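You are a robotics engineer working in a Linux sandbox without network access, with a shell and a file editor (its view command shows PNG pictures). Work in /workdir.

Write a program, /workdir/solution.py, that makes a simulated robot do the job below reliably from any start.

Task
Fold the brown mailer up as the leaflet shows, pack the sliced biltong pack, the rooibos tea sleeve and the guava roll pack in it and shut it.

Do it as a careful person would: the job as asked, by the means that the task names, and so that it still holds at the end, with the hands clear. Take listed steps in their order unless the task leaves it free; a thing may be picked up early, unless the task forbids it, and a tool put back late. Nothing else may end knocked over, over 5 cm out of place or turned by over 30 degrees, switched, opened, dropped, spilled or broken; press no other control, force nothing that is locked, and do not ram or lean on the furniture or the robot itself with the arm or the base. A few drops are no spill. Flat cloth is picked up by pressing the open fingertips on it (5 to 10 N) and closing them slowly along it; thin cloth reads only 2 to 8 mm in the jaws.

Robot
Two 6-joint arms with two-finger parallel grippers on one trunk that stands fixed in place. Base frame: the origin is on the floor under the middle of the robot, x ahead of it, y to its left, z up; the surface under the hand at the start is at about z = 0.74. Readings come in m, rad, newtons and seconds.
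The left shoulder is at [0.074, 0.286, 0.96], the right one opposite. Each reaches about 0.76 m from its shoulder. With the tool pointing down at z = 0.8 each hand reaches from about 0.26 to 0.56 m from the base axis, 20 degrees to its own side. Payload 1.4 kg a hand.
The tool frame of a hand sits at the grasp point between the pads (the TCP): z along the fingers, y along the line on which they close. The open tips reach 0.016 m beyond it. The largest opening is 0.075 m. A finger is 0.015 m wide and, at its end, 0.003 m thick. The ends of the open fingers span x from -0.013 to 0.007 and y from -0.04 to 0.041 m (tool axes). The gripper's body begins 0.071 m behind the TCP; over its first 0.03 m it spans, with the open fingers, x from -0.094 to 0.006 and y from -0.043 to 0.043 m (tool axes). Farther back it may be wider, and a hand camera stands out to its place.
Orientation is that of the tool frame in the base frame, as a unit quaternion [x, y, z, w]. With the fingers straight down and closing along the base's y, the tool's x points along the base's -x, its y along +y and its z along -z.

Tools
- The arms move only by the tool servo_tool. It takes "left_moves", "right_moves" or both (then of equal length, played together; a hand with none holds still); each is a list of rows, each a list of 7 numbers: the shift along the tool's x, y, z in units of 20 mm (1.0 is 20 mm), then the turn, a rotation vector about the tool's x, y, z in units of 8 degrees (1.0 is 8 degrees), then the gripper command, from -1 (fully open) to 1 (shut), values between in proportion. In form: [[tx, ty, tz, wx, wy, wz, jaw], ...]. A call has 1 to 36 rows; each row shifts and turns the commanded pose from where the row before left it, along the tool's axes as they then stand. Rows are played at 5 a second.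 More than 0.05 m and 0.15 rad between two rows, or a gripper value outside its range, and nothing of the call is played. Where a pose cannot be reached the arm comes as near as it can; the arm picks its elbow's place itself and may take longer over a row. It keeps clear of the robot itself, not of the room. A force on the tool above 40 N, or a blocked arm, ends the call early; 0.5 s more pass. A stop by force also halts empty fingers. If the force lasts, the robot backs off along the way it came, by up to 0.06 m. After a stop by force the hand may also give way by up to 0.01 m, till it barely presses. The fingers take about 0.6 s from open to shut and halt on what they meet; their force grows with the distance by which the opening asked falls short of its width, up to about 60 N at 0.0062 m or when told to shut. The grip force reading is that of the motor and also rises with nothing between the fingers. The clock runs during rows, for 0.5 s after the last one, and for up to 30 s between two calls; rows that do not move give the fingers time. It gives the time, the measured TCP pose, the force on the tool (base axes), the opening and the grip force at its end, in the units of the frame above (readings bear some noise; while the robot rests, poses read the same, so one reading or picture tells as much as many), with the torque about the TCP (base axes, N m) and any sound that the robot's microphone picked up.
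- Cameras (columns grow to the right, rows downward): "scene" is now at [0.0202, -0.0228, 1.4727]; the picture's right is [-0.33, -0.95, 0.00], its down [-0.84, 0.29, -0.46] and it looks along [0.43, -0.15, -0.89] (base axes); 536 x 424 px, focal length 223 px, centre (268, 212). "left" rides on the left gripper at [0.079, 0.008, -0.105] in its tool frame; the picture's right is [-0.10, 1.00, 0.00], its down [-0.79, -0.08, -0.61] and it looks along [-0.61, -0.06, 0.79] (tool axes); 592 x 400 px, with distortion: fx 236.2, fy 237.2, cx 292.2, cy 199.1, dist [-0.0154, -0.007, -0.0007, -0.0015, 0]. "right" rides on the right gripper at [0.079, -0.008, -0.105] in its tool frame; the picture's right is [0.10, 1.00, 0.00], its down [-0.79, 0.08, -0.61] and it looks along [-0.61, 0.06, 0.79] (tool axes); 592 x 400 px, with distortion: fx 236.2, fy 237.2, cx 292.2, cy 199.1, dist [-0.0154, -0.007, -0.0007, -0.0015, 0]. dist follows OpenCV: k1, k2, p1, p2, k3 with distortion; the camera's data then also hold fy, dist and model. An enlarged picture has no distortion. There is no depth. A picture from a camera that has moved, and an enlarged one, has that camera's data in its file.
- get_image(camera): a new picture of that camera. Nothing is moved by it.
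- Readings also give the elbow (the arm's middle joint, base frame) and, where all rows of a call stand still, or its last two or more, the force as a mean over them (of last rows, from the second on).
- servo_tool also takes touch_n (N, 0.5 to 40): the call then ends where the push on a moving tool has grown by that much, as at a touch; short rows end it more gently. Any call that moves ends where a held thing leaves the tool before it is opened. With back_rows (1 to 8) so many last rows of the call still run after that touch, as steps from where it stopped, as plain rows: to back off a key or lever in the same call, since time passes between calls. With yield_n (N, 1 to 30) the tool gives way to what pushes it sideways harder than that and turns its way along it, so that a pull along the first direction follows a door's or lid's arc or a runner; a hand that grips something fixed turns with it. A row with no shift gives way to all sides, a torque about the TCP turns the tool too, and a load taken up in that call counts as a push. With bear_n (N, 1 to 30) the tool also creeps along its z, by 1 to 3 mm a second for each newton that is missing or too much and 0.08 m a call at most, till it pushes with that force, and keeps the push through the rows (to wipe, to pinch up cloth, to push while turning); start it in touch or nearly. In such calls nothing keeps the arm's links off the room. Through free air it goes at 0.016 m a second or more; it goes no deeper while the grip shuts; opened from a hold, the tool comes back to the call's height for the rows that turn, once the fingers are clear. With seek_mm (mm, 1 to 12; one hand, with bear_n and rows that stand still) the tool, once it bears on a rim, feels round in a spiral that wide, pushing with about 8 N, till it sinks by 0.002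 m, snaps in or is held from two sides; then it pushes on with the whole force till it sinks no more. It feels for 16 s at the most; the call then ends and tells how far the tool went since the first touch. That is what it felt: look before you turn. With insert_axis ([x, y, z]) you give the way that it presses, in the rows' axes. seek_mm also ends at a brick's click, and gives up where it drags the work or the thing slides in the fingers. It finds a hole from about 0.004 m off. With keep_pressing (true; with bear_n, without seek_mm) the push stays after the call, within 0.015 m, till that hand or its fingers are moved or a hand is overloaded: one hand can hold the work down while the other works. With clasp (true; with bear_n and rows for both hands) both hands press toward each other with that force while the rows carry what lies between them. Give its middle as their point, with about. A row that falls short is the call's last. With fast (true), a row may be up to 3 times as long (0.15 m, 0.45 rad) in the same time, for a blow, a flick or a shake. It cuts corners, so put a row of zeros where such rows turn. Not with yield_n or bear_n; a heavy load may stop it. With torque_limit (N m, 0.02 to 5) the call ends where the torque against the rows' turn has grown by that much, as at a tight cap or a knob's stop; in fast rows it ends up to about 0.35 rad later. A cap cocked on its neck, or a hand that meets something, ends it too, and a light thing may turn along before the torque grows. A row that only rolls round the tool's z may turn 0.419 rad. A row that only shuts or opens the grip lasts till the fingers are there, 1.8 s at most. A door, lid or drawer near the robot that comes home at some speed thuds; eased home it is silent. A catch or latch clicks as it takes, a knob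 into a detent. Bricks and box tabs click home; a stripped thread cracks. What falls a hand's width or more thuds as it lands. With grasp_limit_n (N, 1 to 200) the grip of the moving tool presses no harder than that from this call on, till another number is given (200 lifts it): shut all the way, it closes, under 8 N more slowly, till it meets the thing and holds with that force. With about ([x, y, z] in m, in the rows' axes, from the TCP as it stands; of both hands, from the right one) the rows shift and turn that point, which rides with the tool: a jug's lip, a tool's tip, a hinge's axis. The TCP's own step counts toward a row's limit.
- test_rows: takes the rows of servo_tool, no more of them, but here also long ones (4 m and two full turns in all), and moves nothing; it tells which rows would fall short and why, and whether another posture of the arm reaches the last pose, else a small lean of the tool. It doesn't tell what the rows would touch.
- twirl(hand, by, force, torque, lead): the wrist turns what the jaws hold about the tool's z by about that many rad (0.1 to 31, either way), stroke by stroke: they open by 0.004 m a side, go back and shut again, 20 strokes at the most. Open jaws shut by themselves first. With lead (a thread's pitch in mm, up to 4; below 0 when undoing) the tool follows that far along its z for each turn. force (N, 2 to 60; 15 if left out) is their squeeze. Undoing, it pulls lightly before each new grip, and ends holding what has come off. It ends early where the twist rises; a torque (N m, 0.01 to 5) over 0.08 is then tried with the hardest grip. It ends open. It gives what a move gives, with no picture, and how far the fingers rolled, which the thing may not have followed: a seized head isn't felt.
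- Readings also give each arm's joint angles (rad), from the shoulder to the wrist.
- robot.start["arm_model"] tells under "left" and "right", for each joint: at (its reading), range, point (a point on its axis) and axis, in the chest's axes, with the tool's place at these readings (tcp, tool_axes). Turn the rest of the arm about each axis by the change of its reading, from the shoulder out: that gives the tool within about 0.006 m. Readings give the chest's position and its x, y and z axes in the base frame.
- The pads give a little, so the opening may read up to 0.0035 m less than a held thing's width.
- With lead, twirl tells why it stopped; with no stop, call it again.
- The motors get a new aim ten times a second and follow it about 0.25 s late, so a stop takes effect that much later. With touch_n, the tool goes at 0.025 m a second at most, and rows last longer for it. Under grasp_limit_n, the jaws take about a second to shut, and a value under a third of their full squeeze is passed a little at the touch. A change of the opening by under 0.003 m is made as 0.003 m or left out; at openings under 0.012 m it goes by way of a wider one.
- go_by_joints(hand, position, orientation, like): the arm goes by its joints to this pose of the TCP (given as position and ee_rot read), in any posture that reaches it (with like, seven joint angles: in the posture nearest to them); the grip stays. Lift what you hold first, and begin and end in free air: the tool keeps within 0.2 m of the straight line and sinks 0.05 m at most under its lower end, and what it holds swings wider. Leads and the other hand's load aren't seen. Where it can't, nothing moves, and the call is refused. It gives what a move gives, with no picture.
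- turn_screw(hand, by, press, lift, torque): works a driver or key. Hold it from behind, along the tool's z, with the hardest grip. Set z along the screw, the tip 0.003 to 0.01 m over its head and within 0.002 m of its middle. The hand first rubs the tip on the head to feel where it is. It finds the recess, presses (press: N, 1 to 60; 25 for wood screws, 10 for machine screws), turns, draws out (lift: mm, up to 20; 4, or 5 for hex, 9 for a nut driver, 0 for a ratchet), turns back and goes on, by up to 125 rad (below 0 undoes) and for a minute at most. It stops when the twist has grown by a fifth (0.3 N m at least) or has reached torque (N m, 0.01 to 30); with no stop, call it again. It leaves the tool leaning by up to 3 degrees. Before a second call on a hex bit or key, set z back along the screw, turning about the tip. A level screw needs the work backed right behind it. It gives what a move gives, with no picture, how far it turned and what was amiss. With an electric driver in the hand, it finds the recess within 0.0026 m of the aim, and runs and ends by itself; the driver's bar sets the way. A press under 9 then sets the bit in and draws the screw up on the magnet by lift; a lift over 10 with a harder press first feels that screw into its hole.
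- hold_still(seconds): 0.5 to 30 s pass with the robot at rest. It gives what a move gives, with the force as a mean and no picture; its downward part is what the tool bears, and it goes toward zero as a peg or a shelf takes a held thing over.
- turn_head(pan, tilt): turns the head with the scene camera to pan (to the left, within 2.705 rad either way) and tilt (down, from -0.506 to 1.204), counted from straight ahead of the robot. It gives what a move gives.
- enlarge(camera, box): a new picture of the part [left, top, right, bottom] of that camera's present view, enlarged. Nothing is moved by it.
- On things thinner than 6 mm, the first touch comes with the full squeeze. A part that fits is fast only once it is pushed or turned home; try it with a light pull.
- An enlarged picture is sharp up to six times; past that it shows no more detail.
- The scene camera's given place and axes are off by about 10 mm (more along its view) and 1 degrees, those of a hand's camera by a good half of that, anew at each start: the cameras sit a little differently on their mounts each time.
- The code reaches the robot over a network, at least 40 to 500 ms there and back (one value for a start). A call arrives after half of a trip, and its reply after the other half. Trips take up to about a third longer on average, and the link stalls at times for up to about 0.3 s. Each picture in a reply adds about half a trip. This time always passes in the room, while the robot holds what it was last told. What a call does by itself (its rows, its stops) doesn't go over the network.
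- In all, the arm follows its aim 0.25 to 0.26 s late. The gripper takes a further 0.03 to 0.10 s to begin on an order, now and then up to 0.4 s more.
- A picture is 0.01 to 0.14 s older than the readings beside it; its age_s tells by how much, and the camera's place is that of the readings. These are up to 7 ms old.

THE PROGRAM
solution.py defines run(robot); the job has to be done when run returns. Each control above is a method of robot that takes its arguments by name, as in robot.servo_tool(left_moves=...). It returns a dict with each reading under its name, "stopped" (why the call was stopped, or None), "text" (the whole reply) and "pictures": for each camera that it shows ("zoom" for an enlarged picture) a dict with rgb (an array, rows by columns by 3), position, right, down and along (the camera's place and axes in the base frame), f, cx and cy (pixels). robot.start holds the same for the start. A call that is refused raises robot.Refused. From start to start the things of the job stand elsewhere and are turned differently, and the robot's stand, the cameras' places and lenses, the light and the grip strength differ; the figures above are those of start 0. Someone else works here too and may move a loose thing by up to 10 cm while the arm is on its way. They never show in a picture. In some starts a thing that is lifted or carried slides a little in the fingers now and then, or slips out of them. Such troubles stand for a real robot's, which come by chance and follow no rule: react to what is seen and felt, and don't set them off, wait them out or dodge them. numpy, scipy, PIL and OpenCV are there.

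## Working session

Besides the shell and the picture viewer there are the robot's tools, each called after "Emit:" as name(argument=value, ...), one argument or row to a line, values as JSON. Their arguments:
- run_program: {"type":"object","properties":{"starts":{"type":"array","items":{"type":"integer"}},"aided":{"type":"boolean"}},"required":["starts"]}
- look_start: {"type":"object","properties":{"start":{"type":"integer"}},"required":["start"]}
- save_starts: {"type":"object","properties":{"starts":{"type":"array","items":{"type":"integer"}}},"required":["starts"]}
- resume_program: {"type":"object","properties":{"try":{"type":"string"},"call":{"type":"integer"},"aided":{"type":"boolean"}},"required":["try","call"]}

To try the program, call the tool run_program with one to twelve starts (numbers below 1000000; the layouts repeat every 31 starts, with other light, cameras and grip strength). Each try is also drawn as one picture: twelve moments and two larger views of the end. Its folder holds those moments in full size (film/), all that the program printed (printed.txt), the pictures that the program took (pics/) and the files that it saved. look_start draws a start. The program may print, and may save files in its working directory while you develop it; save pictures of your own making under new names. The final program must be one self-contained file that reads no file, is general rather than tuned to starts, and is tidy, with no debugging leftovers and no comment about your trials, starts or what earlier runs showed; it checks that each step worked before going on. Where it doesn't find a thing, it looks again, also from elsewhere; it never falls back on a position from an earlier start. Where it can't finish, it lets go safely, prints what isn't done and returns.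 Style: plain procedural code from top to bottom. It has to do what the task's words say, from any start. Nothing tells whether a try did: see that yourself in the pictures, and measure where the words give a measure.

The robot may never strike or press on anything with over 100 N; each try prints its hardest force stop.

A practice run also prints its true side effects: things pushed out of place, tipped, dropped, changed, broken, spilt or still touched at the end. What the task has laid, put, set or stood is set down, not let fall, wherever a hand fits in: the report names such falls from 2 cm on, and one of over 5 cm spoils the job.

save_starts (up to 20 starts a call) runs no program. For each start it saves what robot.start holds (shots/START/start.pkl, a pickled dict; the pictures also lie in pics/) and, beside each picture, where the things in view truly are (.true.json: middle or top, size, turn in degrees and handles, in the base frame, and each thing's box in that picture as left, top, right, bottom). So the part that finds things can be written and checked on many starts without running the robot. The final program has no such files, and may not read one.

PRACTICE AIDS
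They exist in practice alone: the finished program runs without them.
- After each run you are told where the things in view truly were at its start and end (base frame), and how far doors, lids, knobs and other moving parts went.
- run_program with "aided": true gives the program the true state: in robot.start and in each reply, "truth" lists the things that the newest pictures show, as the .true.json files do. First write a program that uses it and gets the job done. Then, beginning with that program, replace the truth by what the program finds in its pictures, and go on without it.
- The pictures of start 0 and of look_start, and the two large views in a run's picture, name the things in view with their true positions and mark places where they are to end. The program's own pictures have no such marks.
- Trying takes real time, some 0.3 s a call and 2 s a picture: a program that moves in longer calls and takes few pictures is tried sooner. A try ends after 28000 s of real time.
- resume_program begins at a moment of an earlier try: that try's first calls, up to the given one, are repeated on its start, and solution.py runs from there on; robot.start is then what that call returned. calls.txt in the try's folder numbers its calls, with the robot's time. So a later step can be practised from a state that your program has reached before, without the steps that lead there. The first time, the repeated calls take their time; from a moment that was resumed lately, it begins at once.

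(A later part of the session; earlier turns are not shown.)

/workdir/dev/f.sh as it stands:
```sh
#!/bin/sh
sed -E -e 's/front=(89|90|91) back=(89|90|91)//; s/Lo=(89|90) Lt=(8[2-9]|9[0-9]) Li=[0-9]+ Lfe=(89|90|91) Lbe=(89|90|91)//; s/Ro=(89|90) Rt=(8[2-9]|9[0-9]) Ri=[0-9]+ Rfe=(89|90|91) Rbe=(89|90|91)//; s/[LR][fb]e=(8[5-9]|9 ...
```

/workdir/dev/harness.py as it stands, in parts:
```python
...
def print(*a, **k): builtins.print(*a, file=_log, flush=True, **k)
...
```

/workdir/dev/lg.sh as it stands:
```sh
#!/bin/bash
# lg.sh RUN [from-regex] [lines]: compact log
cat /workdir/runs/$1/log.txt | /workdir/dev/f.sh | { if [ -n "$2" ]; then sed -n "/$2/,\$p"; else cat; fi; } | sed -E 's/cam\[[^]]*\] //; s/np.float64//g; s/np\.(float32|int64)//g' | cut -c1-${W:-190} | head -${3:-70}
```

Emit:
run_program(
  starts=[12,14,15,16,17,18,19,20],
  aided=true,
)

```text
start 12: the program ran to its end; ended at 817 s after 371 calls; force stops 0; side effects: none; picture: runs/093_start12/film.png
truly, at the start (base frame, m): brown mailer middle [0.461, -0.057, 0.741], turned 61.0 degrees; sliced biltong pack middle [0.308, 0.228, 0.748], turned 31.0 degrees; brown mailer inside top [0.458, -0.055, 0.743], turned 61.0 degrees; rooibos tea sleeve middle [0.495, -0.388, 0.749], turned 152.0 degrees; guava roll pack middle [0.286, -0.487, 0.748], turned 118.0 degrees; brown mailer lid middle [0.292, 0.037, 0.741], turned to -0.0 degrees (shut 90.0, open 0.0); brown mailer left lid wing middle [0.233, -0.067, 0.741], turned to 0.0 degrees (shut 90.0, open 0.0); brown mailer tuck flap middle [0.211, 0.083, 0.741], turned to -0.0 degrees (shut 90.0, open 0.0); brown mailer back wall middle [0.376, -0.01, 0.741], turned to -0.0 degrees (shut 90.0, open 0.0); brown mailer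 left back ear middle [0.315, -0.122, 0.741], turned to 0.0 degrees (shut 90.0, open 0.0); brown mailer right lid wing middle [0.35, 0.142, 0.741], turned to 0.0 degrees (shut 90.0, open 0.0); brown mailer left inner wall middle [0.355, -0.249, 0.741], turned to 0.0 degrees (shut 90.0, open 0.0); brown mailer left wall top middle [0.374, -0.214, 0.741], turned to 0.0 degrees (shut 90.0, open 0.0); brown mailer right back ear middle [0.439, 0.101, 0.741], turned to 0.0 degrees (shut 90.0, open 0.0); brown mailer left outer wall middle [0.393, -0.18, 0.741], turned to 0.0 degrees (shut 90.0, open 0.0); brown mailer left front ear middle [0.484, -0.216, 0.741], turned to -0.0 degrees (shut 90.0, open 0.0)
truly, at the end (base frame, m): brown mailer right wall top middle [0.414, -0.107, 0.815], turned to 88.5 degrees (shut 90.0, open 0.0); brown mailer left wall top middle [0.407, 0.094, 0.815], turned to 85.2 degrees (shut 90.0, open 0.0); brown mailer right outer wall middle [0.414, -0.11, 0.778], turned to 89.6 degrees (shut 90.0, open 0.0); brown mailer left front ear middle [0.373, 0.092, 0.777], turned to 89.6 degrees (shut 90.0, open 0.0); brown mailer right lid wing middle [0.415, -0.094, 0.785], turned to 99.2 degrees (shut 90.0, open 0.0); brown mailer right inner wall middle [0.414, -0.103, 0.779], turned to 90.9 degrees (shut 90.0, open 0.0); brown mailer left outer wall middle [0.407, 0.097, 0.778], turned to 89.6 degrees (shut 90.0, open 0.0); brown mailer left lid wing middle [0.409, 0.081, 0.785], turned to 99.2 degrees (shut 90.0, open 0.0); brown mailer left inner wall middle [0.408, 0.09, 0.779], turned to 94.2 degrees (shut 90.0, open 0.0); brown mailer lid middle [0.411, -0.007, 0.812], turned to 91.4 degrees (shut 90.0, open 0.0); brown mailer front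 wall middle [0.349, -0.008, 0.778], turned to 89.3 degrees (shut 90.0, open 0.0); brown mailer tuck flap middle [0.352, -0.008, 0.777], turned to 88.3 degrees (shut 90.0, open 0.0); brown mailer back wall middle [0.471, -0.005, 0.778], turned to 90.9 degrees (shut 90.0, open 0.0)
truly, parts that move: brown mailer lid turns from 90 (shut) to 0 (open) degrees: -0 at the start, -15.4 to 91.4 on the way, 91.4 at the end; brown mailer left lid wing turns from 90 (shut) to 0 (open) degrees: 0 at the start, -3.6 to 172 on the way, 99.2 at the end; brown mailer tuck flap turns from 90 (shut) to 0 (open) degrees: -0 at the start, -0.5 to 114.3 on the way, 88.3 at the end; brown mailer back wall turns from 90 (shut) to 0 (open) degrees: -0 at the start, -0 to 91.2 on the way, 90.9 at the end; brown mailer left back ear turns from 90 (shut) to 0 (open) degrees: 0 at the start, 0 to 172 on the way, 89.6 at the end; brown mailer right lid wing turns from 90 (shut) to 0 (open) degrees: 0 at the start, 0 to 172 on the way, 99.2 at the end; brown mailer left inner wall turns from 90 (shut) to 0 (open) degrees: 0 at the start, 0 to 110.3 on the way, 94.2 at the end; brown mailer left wall top turns from 90 (shut) to 0 (open) degrees: 0 at the start, 0 to 98.6 on the way, 85.2 at the end

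start 14: the program ran to its end; ended at 732 s after 317 calls; force stops 0; side effects: none; picture: runs/093_start14/film.png
truly, at the start (base frame, m): brown mailer middle [0.44, 0.078, 0.741], turned -64.0 degrees; sliced biltong pack middle [0.314, 0.469, 0.748], turned -47.0 degrees; brown mailer inside top [0.443, 0.08, 0.743], turned -64.0 degrees; rooibos tea sleeve middle [0.301, -0.386, 0.749], turned -14.0 degrees; guava roll pack middle [0.317, -0.187, 0.748], turned -126.0 degrees; brown mailer left outer wall middle [0.378, 0.204, 0.741], turned to 0.0 degrees (shut 90.0, open 0.0); brown mailer left wall top middle [0.361, 0.24, 0.741], turned to 0.0 degrees (shut 90.0, open 0.0); brown mailer left front ear middle [0.297, 0.151, 0.741], turned to -0.0 degrees (shut 90.0, open 0.0); brown mailer left inner wall middle [0.344, 0.275, 0.741], turned to 0.0 degrees (shut 90.0, open 0.0); brown mailer left back ear middle [0.471, 0.235, 0.741], turned to 0.0 degrees (shut 90.0, open 0.0); brown mailer front wall middle [0.352, 0.036, 0.741], turned to 0.0 degrees (shut 90.0, open 0.0); brown mailer back wall middle [0.528, 0.121, 0.741], turned to -0.0 degrees (shut 90.0, open 0.0); brown mailer right front ear middle [0.409, -0.079, 0.741], turned to -0.0 degrees (shut 90.0, open 0.0); brown mailer left lid wing middle [0.562, 0.271, 0.741], turned to 0.0 degrees (shut 90.0, open 0.0); brown mailer lid middle [0.614, 0.163, 0.741], turned to -0.0 degrees (shut 90.0, open 0.0); brown mailer right outer wall middle [0.501, -0.048, 0.741], turned to 0.0 degrees (shut 90.0, open 0.0)
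truly, at the end (base frame, m): brown mailer right wall top middle [0.398, -0.107, 0.814], turned to 90.8 degrees (shut 90.0, open 0.0); brown mailer left wall top middle [0.398, 0.093, 0.814], turned to 90.8 degrees (shut 90.0, open 0.0); brown mailer right front ear middle [0.364, -0.107, 0.777], turned to 89.6 degrees (shut 90.0, open 0.0); brown mailer right outer wall middle [0.398, -0.11, 0.778], turned to 89.6 degrees (shut 90.0, open 0.0); brown mailer left front ear middle [0.364, 0.093, 0.777], turned to 89.7 degrees (shut 90.0, open 0.0); brown mailer right lid wing middle [0.399, -0.094, 0.785], turned to 99.7 degrees (shut 90.0, open 0.0); brown mailer right inner wall middle [0.398, -0.103, 0.778], turned to 88.7 degrees (shut 90.0, open 0.0); brown mailer left outer wall middle [0.398, 0.097, 0.778], turned to 89.6 degrees (shut 90.0, open 0.0); brown mailer left lid wing middle [0.4, 0.081, 0.785], turned to 99.8 degrees (shut 90.0, open 0.0); brown mailer left inner wall middle [0.398, 0.09, 0.778], turned to 88.6 degrees (shut 90.0, open 0.0); brown mailer lid middle [0.399, -0.007, 0.812], turned to 91.4 degrees (shut 90.0, open 0.0); brown mailer front wall middle [0.336, -0.007, 0.778], turned to 89.3 degrees (shut 90.0, open 0.0); brown mailer tuck flap middle [0.339, -0.007, 0.777], turned to 88.2 degrees (shut 90.0, open 0.0); brown mailer back wall middle [0.459, -0.007, 0.778], turned to 90.8 degrees (shut 90.0, open 0.0)
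truly, parts that move: brown mailer left outer wall turns from 90 (shut) to 0 (open) degrees: 0 at the start, 0 to 90.3 on the way, 89.6 at the end; brown mailer left wall top turns from 90 (shut) to 0 (open) degrees: 0 at the start, 0 to 98.8 on the way, 90.8 at the end; brown mailer left front ear turns from 90 (shut) to 0 (open) degrees: -0 at the start, -77.3 to 172 on the way, 89.7 at the end; brown mailer left inner wall turns from 90 (shut) to 0 (open) degrees: 0 at the start, 0 to 110 on the way, 88.6 at the end; brown mailer left back ear turns from 90 (shut) to 0 (open) degrees: 0 at the start, 0 to 172 on the way, 89.6 at the end; brown mailer front wall turns from 90 (shut) to 0 (open) degrees: 0 at the start, 0 to 161 on the way, 89.3 at the end; brown mailer back wall turns from 90 (shut) to 0 (open) degrees: -0 at the start, -0 to 91.1 on the way, 90.8 at the end; brown mailer right front ear turns from 90 (shut) to 0 (open) degrees: -0 at the start, -77.3 to 172 on the way, 89.6 at the end

start 15: the program ran to its end; ended at 644 s after 311 calls; force stops 0; side effects: none; picture: runs/093_start15/film.png
truly, at the start (base frame, m): brown mailer middle [0.361, -0.124, 0.741], turned -104.0 degrees; sliced biltong pack middle [0.619, 0.269, 0.748], turned -106.0 degrees; brown mailer inside top [0.365, -0.125, 0.743], turned -104.0 degrees; rooibos tea sleeve middle [0.36, -0.538, 0.749], turned 67.0 degrees; guava roll pack middle [0.575, -0.371, 0.748], turned 61.0 degrees; brown mailer left front ear middle [0.298, 0.024, 0.741], turned to -0.0 degrees (shut 90.0, open 0.0); brown mailer right inner wall middle [0.308, -0.336, 0.741], turned to 0.0 degrees (shut 90.0, open 0.0); brown mailer right wall top middle [0.317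, -0.298, 0.741], turned to 0.0 degrees (shut 90.0, open 0.0); brown mailer right outer wall middle [0.327, -0.26, 0.741], turned to -0.0 degrees (shut 90.0, open 0.0); brown mailer front wall middle [0.266, -0.1, 0.741], turned to 0.0 degrees (shut 90.0, open 0.0); brown mailer left outer wall middle [0.395, 0.012, 0.741], turned to 0.0 degrees (shut 90.0, open 0.0); brown mailer right back ear middle [0.424, -0.271, 0.741], turned to 0.0 degrees (shut 90.0, open 0.0); brown mailer left wall top middle [0.404, 0.051, 0.741], turned to 0.0 degrees (shut 90.0, open 0.0); brown mailer right front ear middle [0.236, -0.224, 0.741], turned to -0.0 degrees (shut 90.0, open 0.0); brown mailer left inner wall middle [0.414, 0.089, 0.741], turned to 0.0 degrees (shut 90.0, open 0.0); brown mailer left back ear middle [0.485, -0.023, 0.741], turned to 0.0 degrees (shut 90.0, open 0.0)
truly, at the end (base frame, m): brown mailer middle [0.407, 0.003, 0.741], turned -92.0 degrees; brown mailer right wall top middle [0.403, -0.097, 0.815], turned to 90.3 degrees (shut 90.0, open 0.0); brown mailer left wall top middle [0.411, 0.103, 0.814], turned to 91.2 degrees (shut 90.0, open 0.0); brown mailer right front ear middle [0.369, -0.095, 0.777], turned to 89.7 degrees (shut 90.0, open 0.0); brown mailer left front ear middle [0.377, 0.105, 0.777], turned to 89.6 degrees (shut 90.0, open 0.0); brown mailer right outer wall middle [0.403, -0.1, 0.778], turned to 89.6 degrees (shut 90.0, open 0.0); brown mailer right lid wing middle [0.405, -0.084, 0.785], turned to 99.4 degrees (shut 90.0, open 0.0); brown mailer left outer wall middle [0.411, 0.107, 0.778], turned to 89.6 degrees (shut 90.0, open 0.0); brown mailer left lid wing middle [0.412, 0.091, 0.785], turned to 98.5 degrees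 (shut 90.0, open 0.0); brown mailer right inner wall middle [0.403, -0.093, 0.778], turned to 89.1 degrees (shut 90.0, open 0.0); brown mailer left inner wall middle [0.411, 0.099, 0.778], turned to 88.2 degrees (shut 90.0, open 0.0); brown mailer lid middle [0.408, 0.003, 0.812], turned to 91.2 degrees (shut 90.0, open 0.0); brown mailer front wall middle [0.345, 0.006, 0.778], turned to 89.3 degrees (shut 90.0, open 0.0); brown mailer tuck flap middle [0.348, 0.005, 0.777], turned to 88.4 degrees (shut 90.0, open 0.0); brown mailer back wall middle [0.468, 0.001, 0.778], turned to 91.0 degrees (shut 90.0, open 0.0)
truly, parts that move: brown mailer left front ear turns from 90 (shut) to 0 (open) degrees: -0 at the start, -76.9 to 172.1 on the way, 89.6 at the end; brown mailer right inner wall turns from 90 (shut) to 0 (open) degrees: 0 at the start, 0 to 110.8 on the way, 89.1 at the end; brown mailer right wall top turns from 90 (shut) to 0 (open) degrees: 0 at the start, 0 to 99 on the way, 90.3 at the end; brown mailer right outer wall turns from 90 (shut) to 0 (open) degrees: -0 at the start, -0 to 90.3 on the way, 89.6 at the end; brown mailer front wall turns from 90 (shut) to 0 (open) degrees: 0 at the start, 0 to 160.8 on the way, 89.3 at the end; brown mailer left outer wall turns from 90 (shut) to 0 (open) degrees: 0 at the start, 0 to 90.1 on the way, 89.6 at the end; brown mailer right back ear turns from 90 (shut) to 0 (open) degrees: 0 at the start, 0 to 172 on the way, 89.6 at the end; brown mailer left wall top turns from 90 (shut) to 0 (open) degrees: 0 at the start, 0 to 98.9 on the way, 91.2 at the end

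start 16: the program ran to its end; ended at 697 s after 351 calls; force stops 0; side effects: none; picture: runs/093_start16/film.png
truly, at the start (base frame, m): brown mailer middle [0.444, 0.093, 0.741], turned 41.0 degrees; sliced biltong pack middle [0.295, 0.449, 0.748], turned 49.0 degrees; brown mailer inside top [0.442, 0.096, 0.743], turned 41.0 degrees; rooibos tea sleeve middle [0.365, -0.279, 0.749], turned 158.0 degrees; guava roll pack middle [0.215, -0.27, 0.748], turned -47.0 degrees; brown mailer back wall middle [0.38, 0.168, 0.741], turned to -0.0 degrees (shut 90.0, open 0.0); brown mailer left inner wall middle [0.278, -0.05, 0.741], turned to 0.0 degrees (shut 90.0, open 0.0); brown mailer lid middle [0.317, 0.241, 0.741], turned to -0.0 degrees (shut 90.0, open 0.0); brown mailer left wall top middle [0.308, -0.024, 0.741], turned to 0.0 degrees (shut 90.0, open 0.0); brown mailer left front ear middle [0.41, -0.063, 0.741], turned to -0.0 degrees (shut 90.0, open 0.0); brown mailer left back ear middle [0.284, 0.083, 0.741], turned to 0.0 degrees (shut 90.0, open 0.0); brown mailer left outer wall middle [0.338, 0.002, 0.741], turned to 0.0 degrees (shut 90.0, open 0.0); brown mailer left lid wing middle [0.227, 0.163, 0.741], turned to 0.0 degrees (shut 90.0, open 0.0); brown mailer right back ear middle [0.478, 0.25, 0.741], turned to 0.0 degrees (shut 90.0, open 0.0); brown mailer right lid wing middle [0.408, 0.318, 0.741], turned to 0.0 degrees (shut 90.0, open 0.0); brown mailer tuck flap middle [0.257, 0.311, 0.741], turned to -0.0 degrees (shut 90.0, open 0.0)
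truly, at the end (base frame, m): brown mailer middle [0.399, -0.002, 0.741], turned -89.0 degrees; brown mailer right wall top middle [0.401, -0.102, 0.814], turned to 90.9 degrees (shut 90.0, open 0.0); brown mailer left wall top middle [0.398, 0.098, 0.815], turned to 89.0 degrees (shut 90.0, open 0.0); brown mailer right front ear middle [0.366, -0.103, 0.777], turned to 89.6 degrees (shut 90.0, open 0.0); brown mailer right outer wall middle [0.401, -0.106, 0.778], turned to 89.6 degrees (shut 90.0, open 0.0); brown mailer right lid wing middle [0.402, -0.09, 0.785], turned to 99.3 degrees (shut 90.0, open 0.0); brown mailer right inner wall middle [0.401, -0.099, 0.778], turned to 88.5 degrees (shut 90.0, open 0.0); brown mailer left front ear middle [0.364, 0.097, 0.777], turned to 89.6 degrees (shut 90.0, open 0.0); brown mailer left outer wall middle [0.398, 0.101, 0.778], turned to 89.6 degrees (shut 90.0, open 0.0); brown mailer left lid wing middle [0.399, 0.085, 0.785], turned to 99.1 degrees (shut 90.0, open 0.0); brown mailer left inner wall middle [0.398, 0.094, 0.779], turned to 90.4 degrees (shut 90.0, open 0.0); brown mailer lid middle [0.4, -0.002, 0.812], turned to 91.3 degrees (shut 90.0, open 0.0); brown mailer front wall middle [0.337, -0.003, 0.778], turned to 89.4 degrees (shut 90.0, open 0.0); brown mailer tuck flap middle [0.34, -0.003, 0.777], turned to 88.4 degrees (shut 90.0, open 0.0); brown mailer back wall middle [0.46, -0.001, 0.778], turned to 90.9 degrees (shut 90.0, open 0.0); leaflet middle [0.7, -0.398, 0.873], turned -72.0 degrees
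truly, parts that move: brown mailer back wall turns from 90 (shut) to 0 (open) degrees: -0 at the start, -0 to 91.1 on the way, 90.9 at the end; brown mailer left inner wall turns from 90 (shut) to 0 (open) degrees: 0 at the start, 0 to 109.8 on the way, 90.4 at the end; brown mailer lid turns from 90 (shut) to 0 (open) degrees: -0 at the start, -17.2 to 91.3 on the way, 91.3 at the end; brown mailer left wall top turns from 90 (shut) to 0 (open) degrees: 0 at the start, 0 to 98.5 on the way, 89 at the end; brown mailer left front ear turns from 90 (shut) to 0 (open) degrees: -0 at the start, -76.7 to 172 on the way, 89.6 at the end; brown mailer left back ear turns from 90 (shut) to 0 (open) degrees: 0 at the start, 0 to 172 on the way, 89.6 at the end; brown mailer left outer wall turns from 90 (shut) to 0 (open) degrees: 0 at the start, 0 to 90.3 on the way, 89.6 at the end; brown mailer left lid wing turns from 90 (shut) to 0 (open) degrees: 0 at the start, -1.5 to 172 on the way, 99.1 at the end

start 17: the program ran to its end; ended at 626 s after 296 calls; force stops 0; side effects: none; picture: runs/093_start17/film.png
truly, at the start (base frame, m): brown mailer middle [0.352, -0.11, 0.741], turned -111.0 degrees; sliced biltong pack middle [0.4, 0.258, 0.748], turned 118.0 degrees; brown mailer inside top [0.355, -0.112, 0.743], turned -111.0 degrees; rooibos tea sleeve middle [0.479, -0.383, 0.749], turned 142.0 degrees; guava roll pack middle [0.493, -0.521, 0.748], turned 70.0 degrees; brown mailer left front ear middle [0.308, 0.044, 0.741], turned to -0.0 degrees (shut 90.0, open 0.0); brown mailer front wall middle [0.261, -0.075, 0.741], turned to 0.0 degrees (shut 90.0, open 0.0); brown mailer left outer wall middle [0.403, 0.02, 0.741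], turned to 0.0 degrees (shut 90.0, open 0.0); brown mailer left wall top middle [0.417, 0.057, 0.741], turned to 0.0 degrees (shut 90.0, open 0.0); brown mailer left inner wall middle [0.431, 0.094, 0.741], turned to 0.0 degrees (shut 90.0, open 0.0); brown mailer right front ear middle [0.215, -0.194, 0.741], turned to -0.0 degrees (shut 90.0, open 0.0); brown mailer left back ear middle [0.488, -0.027, 0.741], turned to 0.0 degrees (shut 90.0, open 0.0); brown mailer back wall middle [0.443, -0.146, 0.741], turned to -0.0 degrees (shut 90.0, open 0.0); brown mailer right outer wall middle [0.301, -0.241, 0.741], turned to 0.0 degrees (shut 90.0, open 0.0); brown mailer right wall top middle [0.286, -0.278, 0.741], turned to 0.0 degrees (shut 90.0, open 0.0); brown mailer right inner wall middle [0.272, -0.314, 0.741], turned to 0.0 degrees (shut 90.0, open 0.0)
truly, at the end (base frame, m): brown mailer right wall top middle [0.406, -0.107, 0.814], turned to 92.5 degrees (shut 90.0, open 0.0); brown mailer left wall top middle [0.405, 0.094, 0.814], turned to 92.3 degrees (shut 90.0, open 0.0); brown mailer right outer wall middle [0.406, -0.11, 0.778], turned to 89.6 degrees (shut 90.0, open 0.0); brown mailer right lid wing middle [0.407, -0.094, 0.785], turned to 99.3 degrees (shut 90.0, open 0.0); brown mailer left outer wall middle [0.405, 0.097, 0.778], turned to 89.6 degrees (shut 90.0, open 0.0); brown mailer left lid wing middle [0.407, 0.081, 0.785], turned to 98.7 degrees (shut 90.0, open 0.0); brown mailer right inner wall middle [0.406, -0.103, 0.778], turned to 86.9 degrees (shut 90.0, open 0.0); brown mailer left inner wall middle [0.405, 0.09, 0.778], turned to 87.2 degrees (shut 90.0, open 0.0); brown mailer lid middle [0.406, -0.006, 0.812], turned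 to 91.5 degrees (shut 90.0, open 0.0); brown mailer front wall middle [0.343, -0.007, 0.778], turned to 89.3 degrees (shut 90.0, open 0.0); brown mailer tuck flap middle [0.347, -0.007, 0.777], turned to 88.1 degrees (shut 90.0, open 0.0); brown mailer back wall middle [0.466, -0.006, 0.778], turned to 90.7 degrees (shut 90.0, open 0.0)
truly, parts that move: brown mailer left front ear turns from 90 (shut) to 0 (open) degrees: -0 at the start, -76.9 to 172 on the way, 89.6 at the end; brown mailer front wall turns from 90 (shut) to 0 (open) degrees: 0 at the start, 0 to 160.9 on the way, 89.3 at the end; brown mailer left outer wall turns from 90 (shut) to 0 (open) degrees: 0 at the start, -0.1 to 90.3 on the way, 89.6 at the end; brown mailer left wall top turns from 90 (shut) to 0 (open) degrees: 0 at the start, 0 to 98.9 on the way, 92.3 at the end; brown mailer left inner wall turns from 90 (shut) to 0 (open) degrees: 0 at the start, -0.1 to 110.1 on the way, 87.2 at the end; brown mailer right front ear turns from 90 (shut) to 0 (open) degrees: -0 at the start, -76.9 to 172 on the way, 89.6 at the end; brown mailer left back ear turns from 90 (shut) to 0 (open) degrees: 0 at the start, 0 to 172 on the way, 89.6 at the end; brown mailer back wall turns from 90 (shut) to 0 (open) degrees: -0 at the start, -0 to 91 on the way, 90.7 at the end

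start 18: the program ran to its end; ended at 667 s after 309 calls; force stops 0; side effects: none; picture: runs/093_start18/film.png
truly, at the start (base frame, m): brown mailer middle [0.426, -0.124, 0.741], turned -76.0 degrees; sliced biltong pack middle [0.46, 0.325, 0.748], turned -40.0 degrees; brown mailer inside top [0.43, -0.123, 0.743], turned -76.0 degrees; rooibos tea sleeve middle [0.602, -0.276, 0.749], turned 15.0 degrees; guava roll pack middle [0.338, -0.476, 0.748], turned -16.0 degrees; brown mailer left front ear middle [0.301, -0.024, 0.741], turned to -0.0 degrees (shut 90.0, open 0.0); brown mailer right front ear middle [0.363, -0.271, 0.741], turned to -0.0 degrees (shut 90.0, open 0.0); brown mailer left inner wall middle [0.372, 0.088, 0.741], turned to 0.0 degrees (shut 90.0, open 0.0); brown mailer left wall top middle [0.382, 0.05, 0.741], turned to 0.0 degrees (shut 90.0, open 0.0); brown mailer left outer wall middle [0.392, 0.012, 0.741], turned to 0.0 degrees (shut 90.0, open 0.0); brown mailer front wall middle [0.331, -0.148, 0.741], turned to 0.0 degrees (shut 90.0, open 0.0); brown mailer right outer wall middle [0.46, -0.26, 0.741], turned to -0.0 degrees (shut 90.0, open 0.0); brown mailer right wall top middle [0.47, -0.298, 0.741], turned to 0.0 degrees (shut 90.0, open 0.0); brown mailer right inner wall middle [0.479, -0.336, 0.741], turned to 0.0 degrees (shut 90.0, open 0.0); brown mailer left back ear middle [0.488, 0.023, 0.741], turned to 0.0 degrees (shut 90.0, open 0.0); brown mailer right back ear middle [0.551, -0.224, 0.741], turned to 0.0 degrees (shut 90.0, open 0.0)
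truly, at the end (base frame, m): brown mailer middle [0.407, -0.012, 0.741], turned -90.0 degrees; brown mailer right wall top middle [0.407, -0.112, 0.815], turned to 87.5 degrees (shut 90.0, open 0.0); brown mailer left wall top middle [0.408, 0.088, 0.814], turned to 92.2 degrees (shut 90.0, open 0.0); brown mailer right front ear middle [0.373, -0.112, 0.777], turned to 89.6 degrees (shut 90.0, open 0.0); brown mailer left front ear middle [0.374, 0.088, 0.777], turned to 89.6 degrees (shut 90.0, open 0.0); brown mailer right outer wall middle [0.407, -0.115, 0.778], turned to 89.6 degrees (shut 90.0, open 0.0); brown mailer right lid wing middle [0.408, -0.099, 0.785], turned to 99.4 degrees (shut 90.0, open 0.0); brown mailer left outer wall middle [0.408, 0.092, 0.778], turned to 89.6 degrees (shut 90.0, open 0.0); brown mailer left lid wing middle [0.409, 0.076, 0.785], turned to 99.3 degrees (shut 90.0, open 0.0); brown mailer right inner wall middle [0.407, -0.108, 0.779], turned to 91.9 degrees (shut 90.0, open 0.0); brown mailer left inner wall middle [0.408, 0.085, 0.778], turned to 87.3 degrees (shut 90.0, open 0.0); brown mailer lid middle [0.408, -0.012, 0.812], turned to 91.2 degrees (shut 90.0, open 0.0); brown mailer front wall middle [0.346, -0.012, 0.778], turned to 89.3 degrees (shut 90.0, open 0.0); brown mailer tuck flap middle [0.349, -0.012, 0.777], turned to 88.5 degrees (shut 90.0, open 0.0); brown mailer back wall middle [0.468, -0.012, 0.778], turned to 91.0 degrees (shut 90.0, open 0.0)
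truly, parts that move: brown mailer left front ear turns from 90 (shut) to 0 (open) degrees: -0 at the start, -76.8 to 172 on the way, 89.6 at the end; brown mailer right front ear turns from 90 (shut) to 0 (open) degrees: -0 at the start, -76.8 to 172 on the way, 89.6 at the end; brown mailer left inner wall turns from 90 (shut) to 0 (open) degrees: 0 at the start, 0 to 111 on the way, 87.3 at the end; brown mailer left wall top turns from 90 (shut) to 0 (open) degrees: 0 at the start, 0 to 98 on the way, 92.2 at the end; brown mailer left outer wall turns from 90 (shut) to 0 (open) degrees: 0 at the start, 0 to 90.4 on the way, 89.6 at the end; brown mailer front wall turns from 90 (shut) to 0 (open) degrees: 0 at the start, 0 to 160.8 on the way, 89.3 at the end; brown mailer right outer wall turns from 90 (shut) to 0 (open) degrees: -0 at the start, -0 to 90.3 on the way, 89.6 at the end; brown mailer right wall top turns from 90 (shut) to 0 (open) degrees: 0 at the start, 0 to 98.6 on the way, 87.5 at the end

start 19: the program ran to its end; ended at 620 s after 293 calls; force stops 0; side effects: none; picture: runs/093_start19/film.png
truly, at the start (base frame, m): brown mailer middle [0.346, -0.083, 0.741], turned -56.0 degrees; sliced biltong pack middle [0.411, 0.283, 0.748], turned 41.0 degrees; brown mailer inside top [0.349, -0.08, 0.743], turned -56.0 degrees; rooibos tea sleeve middle [0.401, -0.418, 0.749], turned 30.0 degrees; guava roll pack middle [0.254, -0.42, 0.748], turned -123.0 degrees; brown mailer left outer wall middle [0.267, 0.033, 0.741], turned to 0.0 degrees (shut 90.0, open 0.0); brown mailer left wall top middle [0.245, 0.066, 0.741], turned to 0.0 degrees (shut 90.0, open 0.0); brown mailer left front ear middle [0.194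, -0.031, 0.741], turned to -0.0 degrees (shut 90.0, open 0.0); brown mailer left inner wall middle [0.223, 0.099, 0.741], turned to 0.0 degrees (shut 90.0, open 0.0); brown mailer left back ear middle [0.354, 0.077, 0.741], turned to 0.0 degrees (shut 90.0, open 0.0); brown mailer front wall middle [0.265, -0.138, 0.741], turned to 0.0 degrees (shut 90.0, open 0.0); brown mailer back wall middle [0.427, -0.027, 0.741], turned to -0.0 degrees (shut 90.0, open 0.0); brown mailer right front ear middle [0.338, -0.243, 0.741], turned to -0.0 degrees (shut 90.0, open 0.0); brown mailer left lid wing middle [0.44, 0.125, 0.741], turned to 0.0 degrees (shut 90.0, open 0.0); brown mailer right outer wall middle [0.425, -0.198, 0.741], turned to -0.0 degrees (shut 90.0, open 0.0); brown mailer lid middle [0.507, 0.027, 0.741], turned to -0.0 degrees (shut 90.0, open 0.0)
truly, at the end (base frame, m): brown mailer middle [0.403, 0.003, 0.741], turned -91.0 degrees; brown mailer right wall top middle [0.402, -0.097, 0.815], turned to 85.5 degrees (shut 90.0, open 0.0); brown mailer left wall top middle [0.405, 0.103, 0.814], turned to 92.6 degrees (shut 90.0, open 0.0); brown mailer right outer wall middle [0.402, -0.1, 0.778], turned to 89.7 degrees (shut 90.0, open 0.0); brown mailer right lid wing middle [0.404, -0.085, 0.785], turned to 99.3 degrees (shut 90.0, open 0.0); brown mailer left outer wall middle [0.405, 0.107, 0.778], turned to 89.6 degrees (shut 90.0, open 0.0); brown mailer left lid wing middle [0.406, 0.091, 0.785], turned to 99.3 degrees (shut 90.0, open 0.0); brown mailer right inner wall middle [0.402, -0.093, 0.779], turned to 93.9 degrees (shut 90.0, open 0.0); brown mailer left inner wall middle [0.405, 0.099, 0.778], turned to 86.8 degrees (shut 90.0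, open 0.0); brown mailer lid middle [0.404, 0.003, 0.812], turned to 91.3 degrees (shut 90.0, open 0.0); brown mailer front wall middle [0.342, 0.004, 0.778], turned to 89.4 degrees (shut 90.0, open 0.0); brown mailer tuck flap middle [0.345, 0.004, 0.777], turned to 88.3 degrees (shut 90.0, open 0.0); brown mailer back wall middle [0.464, 0.002, 0.778], turned to 90.9 degrees (shut 90.0, open 0.0)
truly, parts that move: brown mailer left outer wall turns from 90 (shut) to 0 (open) degrees: 0 at the start, 0 to 90.3 on the way, 89.6 at the end; brown mailer left wall top turns from 90 (shut) to 0 (open) degrees: 0 at the start, 0 to 98.7 on the way, 92.6 at the end; brown mailer left front ear turns from 90 (shut) to 0 (open) degrees: -0 at the start, -77.3 to 172 on the way, 89.9 at the end; brown mailer left inner wall turns from 90 (shut) to 0 (open) degrees: 0 at the start, 0 to 109.6 on the way, 86.8 at the end; brown mailer left back ear turns from 90 (shut) to 0 (open) degrees: 0 at the start, 0 to 172 on the way, 89.6 at the end; brown mailer front wall turns from 90 (shut) to 0 (open) degrees: 0 at the start, 0 to 161 on the way, 89.4 at the end; brown mailer back wall turns from 90 (shut) to 0 (open) degrees: -0 at the start, -0 to 91 on the way, 90.9 at the end; brown mailer right front ear turns from 90 (shut) to 0 (open) degrees: -0 at the start, -77.3 to 172 on the way, 89.8 at the end

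start 20: the program ran to its end; ended at 684 s after 304 calls; force stops 0; side effects: none; picture: runs/093_start20/film.png
truly, at the start (base frame, m): brown mailer middle [0.338, -0.005, 0.741], turned -90.0 degrees; sliced biltong pack middle [0.489, 0.254, 0.748], turned 97.0 degrees; brown mailer inside top [0.342, -0.005, 0.743], turned -90.0 degrees; rooibos tea sleeve middle [0.555, -0.252, 0.749], turned 84.0 degrees; guava roll pack middle [0.264, -0.362, 0.748], turned -164.0 degrees; brown mailer right inner wall middle [0.338, -0.224, 0.741], turned to 0.0 degrees (shut 90.0, open 0.0); brown mailer right wall top middle [0.338, -0.185, 0.741], turned to 0.0 degrees (shut 90.0, open 0.0); brown mailer right outer wall middle [0.338, -0.145, 0.741], turned to -0.0 degrees (shut 90.0, open 0.0); brown mailer right front ear middle [0.241, -0.132, 0.741], turned to -0.0 degrees (shut 90.0, open 0.0); brown mailer right back ear middle [0.435, -0.132, 0.741], turned to 0.0 degrees (shut 90.0, open 0.0); brown mailer left front ear middle [0.241, 0.123, 0.741], turned to -0.0 degrees (shut 90.0, open 0.0); brown mailer left outer wall middle [0.338, 0.135, 0.741], turned to 0.0 degrees (shut 90.0, open 0.0); brown mailer front wall middle [0.24, -0.005, 0.741], turned to 0.0 degrees (shut 90.0, open 0.0); brown mailer left wall top middle [0.338, 0.175, 0.741], turned to 0.0 degrees (shut 90.0, open 0.0); brown mailer left inner wall middle [0.338, 0.214, 0.741], turned to 0.0 degrees (shut 90.0, open 0.0); brown mailer right lid wing middle [0.533, -0.124, 0.741], turned to 0.0 degrees (shut 90.0, open 0.0)
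truly, at the end (base frame, m): brown mailer middle [0.418, -0.009, 0.741], turned -90.0 degrees; brown mailer right wall top middle [0.418, -0.109, 0.814], turned to 93.2 degrees (shut 90.0, open 0.0); brown mailer left wall top middle [0.419, 0.091, 0.814], turned to 92.7 degrees (shut 90.0, open 0.0); brown mailer right front ear middle [0.384, -0.109, 0.777], turned to 89.6 degrees (shut 90.0, open 0.0); brown mailer left front ear middle [0.384, 0.091, 0.777], turned to 89.6 degrees (shut 90.0, open 0.0); brown mailer right outer wall middle [0.418, -0.113, 0.778], turned to 89.6 degrees (shut 90.0, open 0.0); brown mailer right lid wing middle [0.419, -0.097, 0.785], turned to 99.6 degrees (shut 90.0, open 0.0); brown mailer left outer wall middle [0.419, 0.094, 0.778], turned to 89.6 degrees (shut 90.0, open 0.0); brown mailer left lid wing middle [0.42, 0.078, 0.785], turned to 99.6 degrees (shut 90.0, open 0.0); brown mailer right inner wall middle [0.418, -0.105, 0.778], turned to 86.3 degrees (shut 90.0, open 0.0); brown mailer left inner wall middle [0.419, 0.087, 0.778], turned to 86.7 degrees (shut 90.0, open 0.0); brown mailer lid middle [0.419, -0.009, 0.812], turned to 91.3 degrees (shut 90.0, open 0.0); brown mailer front wall middle [0.356, -0.009, 0.778], turned to 89.4 degrees (shut 90.0, open 0.0); brown mailer tuck flap middle [0.36, -0.009, 0.777], turned to 88.4 degrees (shut 90.0, open 0.0); brown mailer back wall middle [0.479, -0.009, 0.778], turned to 90.9 degrees (shut 90.0, open 0.0); leaflet middle [0.751, -0.331, 0.873], turned -76.0 degrees
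truly, parts that move: brown mailer right inner wall turns from 90 (shut) to 0 (open) degrees: 0 at the start, 0 to 110.2 on the way, 86.3 at the end; brown mailer right wall top turns from 90 (shut) to 0 (open) degrees: 0 at the start, 0 to 98.6 on the way, 93.2 at the end; brown mailer right outer wall turns from 90 (shut) to 0 (open) degrees: -0 at the start, -0 to 90.3 on the way, 89.6 at the end; brown mailer right front ear turns from 90 (shut) to 0 (open) degrees: -0 at the start, -76.9 to 172.1 on the way, 89.6 at the end; brown mailer right back ear turns from 90 (shut) to 0 (open) degrees: 0 at the start, 0 to 172 on the way, 89.6 at the end; brown mailer left front ear turns from 90 (shut) to 0 (open) degrees: -0 at the start, -76.9 to 172 on the way, 89.6 at the end; brown mailer left outer wall turns from 90 (shut) to 0 (open) degrees: 0 at the start, 0 to 90.3 on the way, 89.6 at the end; brown mailer front wall turns from 90 (shut) to 0 (open) degrees: 0 at the start, 0 to 160.9 on the way, 89.4 at the end
```

```bash
cd /workdir; python dev/sum.py $(ls runs | tail -1 | cut -c1-3)
```

```text
093_start12 DONE {'dragged': 7, 'raised': 2, 'rolled': 2, 'squeezed': 2, 'slid': 10, 'loose': 10, 'backed off': 2} IK 2 BAD 4 bare [0.07, 0.074] ['![213] (right hand): the held thing left the tool; the commanded pose ', '![245] (left hand): the held thing left the tool; the commanded pose i', '![248] (left hand): the held thing left the tool; the commanded pose i', '![254] (left hand): the held thing left the tool; the commanded pose i', '![257] (left hand): the held thing left the tool; the commanded pose i', '![261] (left hand): the held thing left the tool; the commanded pose i', '![354] (right hand): the held thing left the tool; the commanded pose ']
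093_start14 DONE {'dragged': 2, 'slid': 2, 'loose': 2, 'over': 1, 'off': 1, 'half': 1, 'stop': 1, 'pushed': 1, 'edge': 1, 'in': 1, 'opened': 1, 'looked': 1} IK 1 BAD 6 bare [0.032, 0.088] ['![183] (right hand): the held thing left the tool; the commanded pose ', '![186] (right hand): the held thing left the tool; the commanded pose ']
093_start15 DONE {'dragged': 3, 'slid': 2, 'loose': 2} IK 4 BAD 2 bare [0.05, 0.054] ['![178] (right hand): the held thing left the tool; the commanded pose ']
093_start16 DONE {'dragged': 7, 'slid': 2, 'loose': 2} IK 1 BAD 5 bare [0.042, 0.076] ['![221] (left hand): the held thing left the tool; the commanded pose i', '![321] (right hand): the held thing left the tool; the commanded pose ', '![324] (right hand): the held thing left the tool; the commanded pose ', '![327] (right hand): the held thing left the tool; the commanded pose ', '![333] (right hand): the held thing left the tool; the commanded pose ']
093_start17 DONE {'dragged': 3, 'slid': 2, 'loose': 2} IK 1 BAD 4 bare [0.028, 0.032] ['![279] (right hand): the held thing left the tool; the commanded pose ']
093_start18 DONE {'dragged': 3, 'slid': 3, 'loose': 3} IK 1 BAD 1 bare [0.029, 0.08] ['![178] (right hand): the held thing left the tool; the commanded pose ', '![292] (right hand): the held thing left the tool; the commanded pose ']
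093_start19 DONE {'dragged': 2, 'slid': 2, 'loose': 2} IK 0 BAD 0 bare [0.033, 0.078] ['![168] (right hand): the held thing left the tool; the commanded pose ']
093_start20 DONE {'dragged': 1, 'slid': 2, 'loose': 3} IK 1 BAD 0 bare [0.032, 0.079] ['![287] (right hand): the held thing left the tool; the commanded pose ']
```

```bash
cd /workdir && for s in 12 14 15 16 17 18 19 20; do echo $s; W=260 dev/lg.sh 093_start$s "checkpoint.*raise_back" 200 | sed '/checkpoint.*fold_sides/,$d' | grep 'squeezed\|slid\|loose\|click\|backed' | python -c "
import sys,re
o=[]
for l in sys.stdin:
    if 'click' in l: o.append('CLICK'); continue
    t=l.split()[1]; h=re.findall(r'\| ([lr]) tip',l)
    if not h: o.append('BACK'); continue
    H=h[-1].upper(); a=re.search(H+r't=(\d+) '+H+r'i=(\d+)',l); F=re.findall(r'F\[(.*?)\]',l)[-1].split(); e=re.findall(r' e\[(.*?)\]',l)[-1].split()
    o.append(('\n  '+H if t=='squeezed' else '')+t[:2]+':'+(a.group(1)+'/'+a.group(2) if a else 'ok')+(' w'+l.split('w')[-1].strip()+' F%.0f x%.0f'%(float(F[2]),float(e[0])) if t!='squeezed' else ''))
print(', '.join(o))
"; done
```

```text
12

  Rsq:66/114, sl:70/110 w9.8 F29 x2, lo:70/109 w12.9 F29 x1, sl:69/110 w10.1 F31 x4, lo:70/109 w13.3 F30 x2, sl:70/108 w11.2 F33 x3, lo:70/107 w14.3 F33 x2, sl:70/109 w9.8 F32 x4, lo:70/109 w12.9 F32 x2, BACK, 
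  Rsq:63/117, sl:69/110 w10.1 F28 x8, lo:70/106 w13.3 F29 x7, sl:68/112 w8.4 F33 x9, lo:73/100 w15.7 F32 x7, sl:69/110 w9.8 F33 x8, lo:70/109 w12.9 F34 x7, sl:68/112 w8.4 F33 x8, lo:70/107 w12.9 F33 x7, BACK, 
  Rsq:63/117, CLICK, sl:ok w9.8 F26 x5, 
  Lsq:70/110, sl:69/110 w9.8 F26 x-0, lo:70/109 w12.9 F26 x1, sl:69/110 w10.1 F27 x-2, lo:70/109 w13.3 F27 x-1, sl:81/99 w8.4 F31 x-4
14

  Rsq:70/110, sl:70/109 w10.9 F29 x-1, lo:70/109 w14.0 F29 x-2, sl:70/109 w11.2 F30 x0, lo:70/109 w14.0 F31 x-0, CLICK, sl:ok w9.5 F32 x3, 
  Lsq:70/110, CLICK, sl:ok w9.5 F28 x2
15

  Rsq:69/111, sl:69/110 w10.2 F27 x-2, lo:70/109 w12.9 F27 x-3, sl:69/110 w10.2 F29 x-0, lo:70/109 w13.3 F28 x-2, CLICK, sl:ok w9.9 F33 x-0, 
  Lsq:71/109, CLICK, sl:ok w9.9 F27 x2
16

  Rsq:73/107, CLICK, sl:ok w10.6 F28 x-1, 
  Lsq:70/110, sl:69/110 w10.1 F28 x0, lo:70/109 w12.9 F27 x2, sl:69/110 w10.3 F31 x-1, lo:70/109 w13.3 F30 x0, CLICK, sl:ok w9.3 F30 x-2
17

  Rsq:70/110, sl:69/110 w10.1 F27 x-1, lo:70/109 w13.3 F27 x-2, sl:69/110 w10.4 F30 x0, lo:70/109 w13.6 F31 x-1, CLICK, sl:ok w9.3 F32 x2, 
  Lsq:70/110, CLICK, sl:ok w9.6 F25 x0
18

  Rsq:70/110, CLICK, sl:ok w9.5 F26 x-2, 
  Lsq:69/111, sl:70/109 w10.7 F28 x2, lo:70/109 w13.5 F28 x4, sl:70/109 w10.7 F28 x1, lo:70/109 w13.8 F29 x2, sl:69/110 w10.0 F31 x0, lo:70/109 w13.0 F29 x1, CLICK, sl:ok w9.5 F29 x-0
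19

  Rsq:69/111, sl:70/110 w8.4 F27 x0, lo:70/109 w13.7 F26 x-2, sl:70/109 w10.6 F30 x2, lo:70/109 w13.4 F28 x0, CLICK, sl:ok w9.4 F29 x2, 
  Lsq:71/109, CLICK, sl:ok w9.6 F27 x-1
20

  Rsq:70/110, sl:69/110 w9.9 F28 x-2, lo:70/109 w12.6 F27 x-3, sl:69/110 w10.1 F27 x-2, lo:70/109 w13.0 F28 x-3, sl:77/103 w8.4 F28 x-1, CLICK, lo:ok w12.2 F30 x-3, 
  Lsq:70/110, CLICK, sl:ok w9.7 F25 x2
```

```bash
cd /workdir && W=250 dev/lg.sh 093_start14 "checkpoint.*fold_lid" 18 | cut -c1-220; W=250 dev/lg.sh 093_start16 "checkpoint.*fold_lid" 26 | cut -c1-220
```

```text
== checkpoint 285 fold_lid t=664
[286] over (399,-6,-91.2) lid=19 flap=50 Lw=100 Rw=100 | l tip[-169.4 85.9 78.1] e[ 1.9 -5.1 -1.8] F[ 0.6 -0.9 0.3] w0.0 | r tip[-36.2 18.3 263.1] e[ 0.4 0. -0. ] F[-0.7 0.6 0.4] w73.5
[287] half (399,-6,-91.2) lid=35 flap=79 Lw=100 Rw=100 | l tip[-169.5 86. 78. ] e[ 1.8 -5. -2. ] F[ 0.3 -2.1 0.6] w0.0 | r tip[-35.8 -8.2 155.2] e[0.9 1.6 1.9] F[-0.4 -0.9 3.2] w73.8
[288] stop (399,-6,-91.3) lid=34 flap=79 Lw=100 Rw=100 | l tip[-40.5 72.1 39.1] e[-0.8 0.2 -5.9] F[ 0.4 5.2 -0.9] w0.0 | r tip[-35.7 -8.4 155. ] e[1. 1.5 1.7] F[0.7 0.1 2.4] w73.5
[289] pushed (399,-6,-91.3) lid=45 flap=114 Lw=100 Rw=100 | l tip[-39.9 69.4 38.8] e[-0.2 -2.6 -6.1] F[-0. 4.9 -0.7] w0.0 | r tip[-35.2 -4. 117.9] e[1.6 0.9 2.7] F[-0.5 -1.6 4.6] w62.6
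[290] edge (399,-6,-90.9) lid=52 flap=112 Lw=100 Rw=100 | l tip[-39.7 70.2 38.7] e[-0.6 -2.1 -6.3] F[0.1 2.5 0.1] w0.0 | r tip[-35.3 -10.7 111.4] e[ 1.6 -0.3 9.3] F[-0.7 -1.6 3.8] w62.6
[291] in (399,-6,-90.9) lid=60 flap=114 Lw=100 Rw=100 | l tip[-39.7 70.4 38.7] e[-0.6 -1.9 -6.3] F[-1. 3.7 0.8] w0.0 | r tip[-35.5 -12.9 96.9] e[1.3 3.3 8.3] F[ 4.9 -8.9 10.3] w63.0
[292] opened (399,-6,-90.9) lid=65 flap=106 Lw=100 Rw=100 | l tip[-41.2 73.1 42. ] e[-2.1 0.7 -3. ] F[-0.3 -1. -1.8] w0.0 | r tip[-37.1 -19. 89.8] e[-0.1 4. 2.6] F[0.5 3.1 4.2] w74.9
[293] off (398,-6,-90.0) lid=41 flap=70 Lw=100 Rw=100 | l tip[-166.2 95.1 79.5] e[ 3.1 -0.3 -0.6] F[-0.1 1.9 0.1] w0.0 | r tip[-37.1 -31.7 155.9] e[ 0.5 -0.1 -1.2] F[ 0.2 0.1 -1. ] w74.9
 look [-134, 107, -26] card 273 bare 0.009
 obs[297] s ok 608/1123 box[-1. -0.3 0.9] lid=43 flap=60
 obs[297] l BAD 272/1132 box[-0. -0. -0.] lid=39 flap=67
 obs[297] r ok 287/597 box[ 0.1 -0.1 0. ] lid=38 flap=64
 ERR [ 5.2 1.3 -0.5] 
[297] looked (398,-6,-90.0) lid=36 flap=66 Lw=100 Rw=100
[298] over (398,-6,-90.4) lid=36 flap=66 Lw=100 Rw=100 | l tip[-171.7 89.2 80.9] e[-0.5 -1.4 1. ] F[ 0.8 -4.8 -0.3] w0.0 | r tip[-32.1 -16.5 212.3] e[ 4.2 -0.4 1. ] F[ 2. -3.3 -0.4] w73.8
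[299] half (398,-6,-90.4) lid=42 flap=82 Lw=100 Rw=100 | l tip[-171.8 89.5 80.9] e[-0.6 -1.1 1. ] F[ 1. -3.2 0. ] w0.0 | r tip[-33.5 -16.1 137.7] e[ 2.7 0.9 -2.6] F[-2.4 0.6 1.4] w73.8
[300] stop (398,-7,-90.3) lid=42 flap=83 Lw=100 Rw=100 | l tip[-40.6 71.3 44.2] e[-0.5 -0.9 -0.8] F[-0. 4.7 -1. ] w0.0 | r tip[-34.6 -15.9 136.7] e[ 2.7 1.1 -3.6] F[-0.9 -0. 2. ] w73.8
== checkpoint 317 fold_lid t=640
[318] over (398,-2,-89.6) lid=18 flap=50 Lw=99 Rw=99 | l tip[-169.7 75.7 79.1] e[ 1.1 -4.8 -0.9] F[-0.2 -5. -0.1] w0.0 | r tip[-36.1 10.9 264.3] e[-0.7 0.1 -0.6] F[ 2.1 -3.4 -1.7] w73.0
[319] half (398,-2,-89.6) lid=35 flap=81 Lw=99 Rw=99 | l tip[-170.3 76.8 79.4] e[ 0.5 -3.7 -0.6] F[ 0.4 -3.1 1. ] w0.0 | r tip[-36.2 -17.9 154.6] e[-0.9 1.6 1.9] F[-1.9 0.8 3.3] w73.0
[320] stop (397,-2,-89.4) lid=35 flap=81 Lw=99 Rw=99 | l tip[-39.7 63.6 42.2] e[-1.3 -0.7 -2.8] F[ 0.1 5.1 -1.5] w0.0 | r tip[-36.2 -16.7 154.2] e[-0.9 1.6 1.4] F[-0.3 -0.4 3.3] w73.0
 ![321] stopped in row 9 (right hand): the held thing left the tool
 ![324] stopped in row 5 (right hand): the held thing left the tool
 ![327] stopped in row 5 (right hand): the held thing left the tool
 outright stopped stopped (right hand): the held thing left the tool
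[330] pushed (397,-2,-89.4) lid=45 flap=114 Lw=99 Rw=99 | l tip[-39.2 61. 42.6] e[-0.8 -3.2 -2.4] F[-1.5 -2.6 1.9] w0.0 | r tip[-35.2 -11.8 118.4] e[0.2 1.2 3.5] F[ 0.5 -3.2 5.4] w62.3
[332] edge (398,-2,-89.3) lid=55 flap=114 Lw=99 Rw=99 | l tip[-39. 60.4 42.8] e[-0.7 -2.8 -2.2] F[-0.4 -1.2 0.9] w0.0 | r tip[-35.3 -19.5 106.5] e[0.1 0.5 4.7] F[-0.5 -2.2 5.5] w62.5
 ![333] stopped in row 5 (right hand): the held thing left the tool
[336] in (400,-2,-89.1) lid=77 flap=100 Lw=99 Rw=99 | l tip[-38.9 60. 43.2] e[-0.8 -1.5 -1.8] F[-0.4 -1. 1.5] w0.0 | r tip[-35.4 -31.9 85.5] e[ 0. -3.9 -2.6] F[ 0.3 -3.9 8.1] w62.3
[337] opened (399,-2,-89.2) front=88 back=91 lid=76 flap=100 Lw=99 Rw=99 | l tip[-38.5 67.2 45.6] e[-0.3 4.6 0.6] F[-0.6 2.2 -0.6] w0.0 | r tip[-38.3 -32. 88.3] e[-2.6 1.5 1.5] F[-0.6 4.3 5.2] w74.5
[338] off (399,-2,-89.0) lid=76 flap=101 Lw=99 Rw=99 | l tip[-169.1 79.7 77.6] e[ 0.9 -1.4 -2.4] F[ 0.1 5. -0.8] w0.0 | r tip[-34.6 -43. 155.9] e[ 1. 0.3 -0.8] F[ 1.6 -0.2 -1.1] w74.9
 look [-225, -152, -158] card 330 bare 0.002
 obs[342] s ok 728/1190 box[ 1.5 -0.6 0.2] lid=74 flap=102
 obs[342] l BAD 313/1365 box[ 0. 0.1 -0. ] lid=76 flap=97
 obs[342] r ok 264/574 box[ 0. -0. -0.] lid=77 flap=102
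 ERR [-3. -0.3 -0.1] 
[342] looked (399,-2,-89.0) lid=76 flap=101 Lw=99 Rw=99
[344] shut (399,-2,-89.1) lid=91 flap=88 Lw=99 Rw=99 | l tip[-189.9 -52.1 262. ] e[0.6 1.5 2. ] F[-0.8 2. 0.4] w40.3 | r tip[ 0.3 -36. 74.4] e[ 0.1 -1.9 -0.7] F[-1.4 1. 14.1] w0.0
[345] free (399,-2,-89.1) lid=91 flap=88 Lw=99 Rw=99 | l tip[-189.9 -52.2 261.7] e[0.6 1.5 1.7] F[0.9 2. 1. ] w40.3 | r tip[ 0.9 -34.5 133.2] e[ 0.6 -0.4 -1.9] F[ 0.3 -0.2 -1.3] w0.0
 look [-26] card 331 bare 0.000
 obs[350] s ok 1026/1168 box[-0.1 -0. 0. ] lid=93 flap=90
 obs[350] l BAD 303/1461 box[ 0. 0.1 -0. ] lid=93 flap=90
 obs[350] r BAD 271/699 box[ 0. -0.1 0. ] lid=93 flap=90
```

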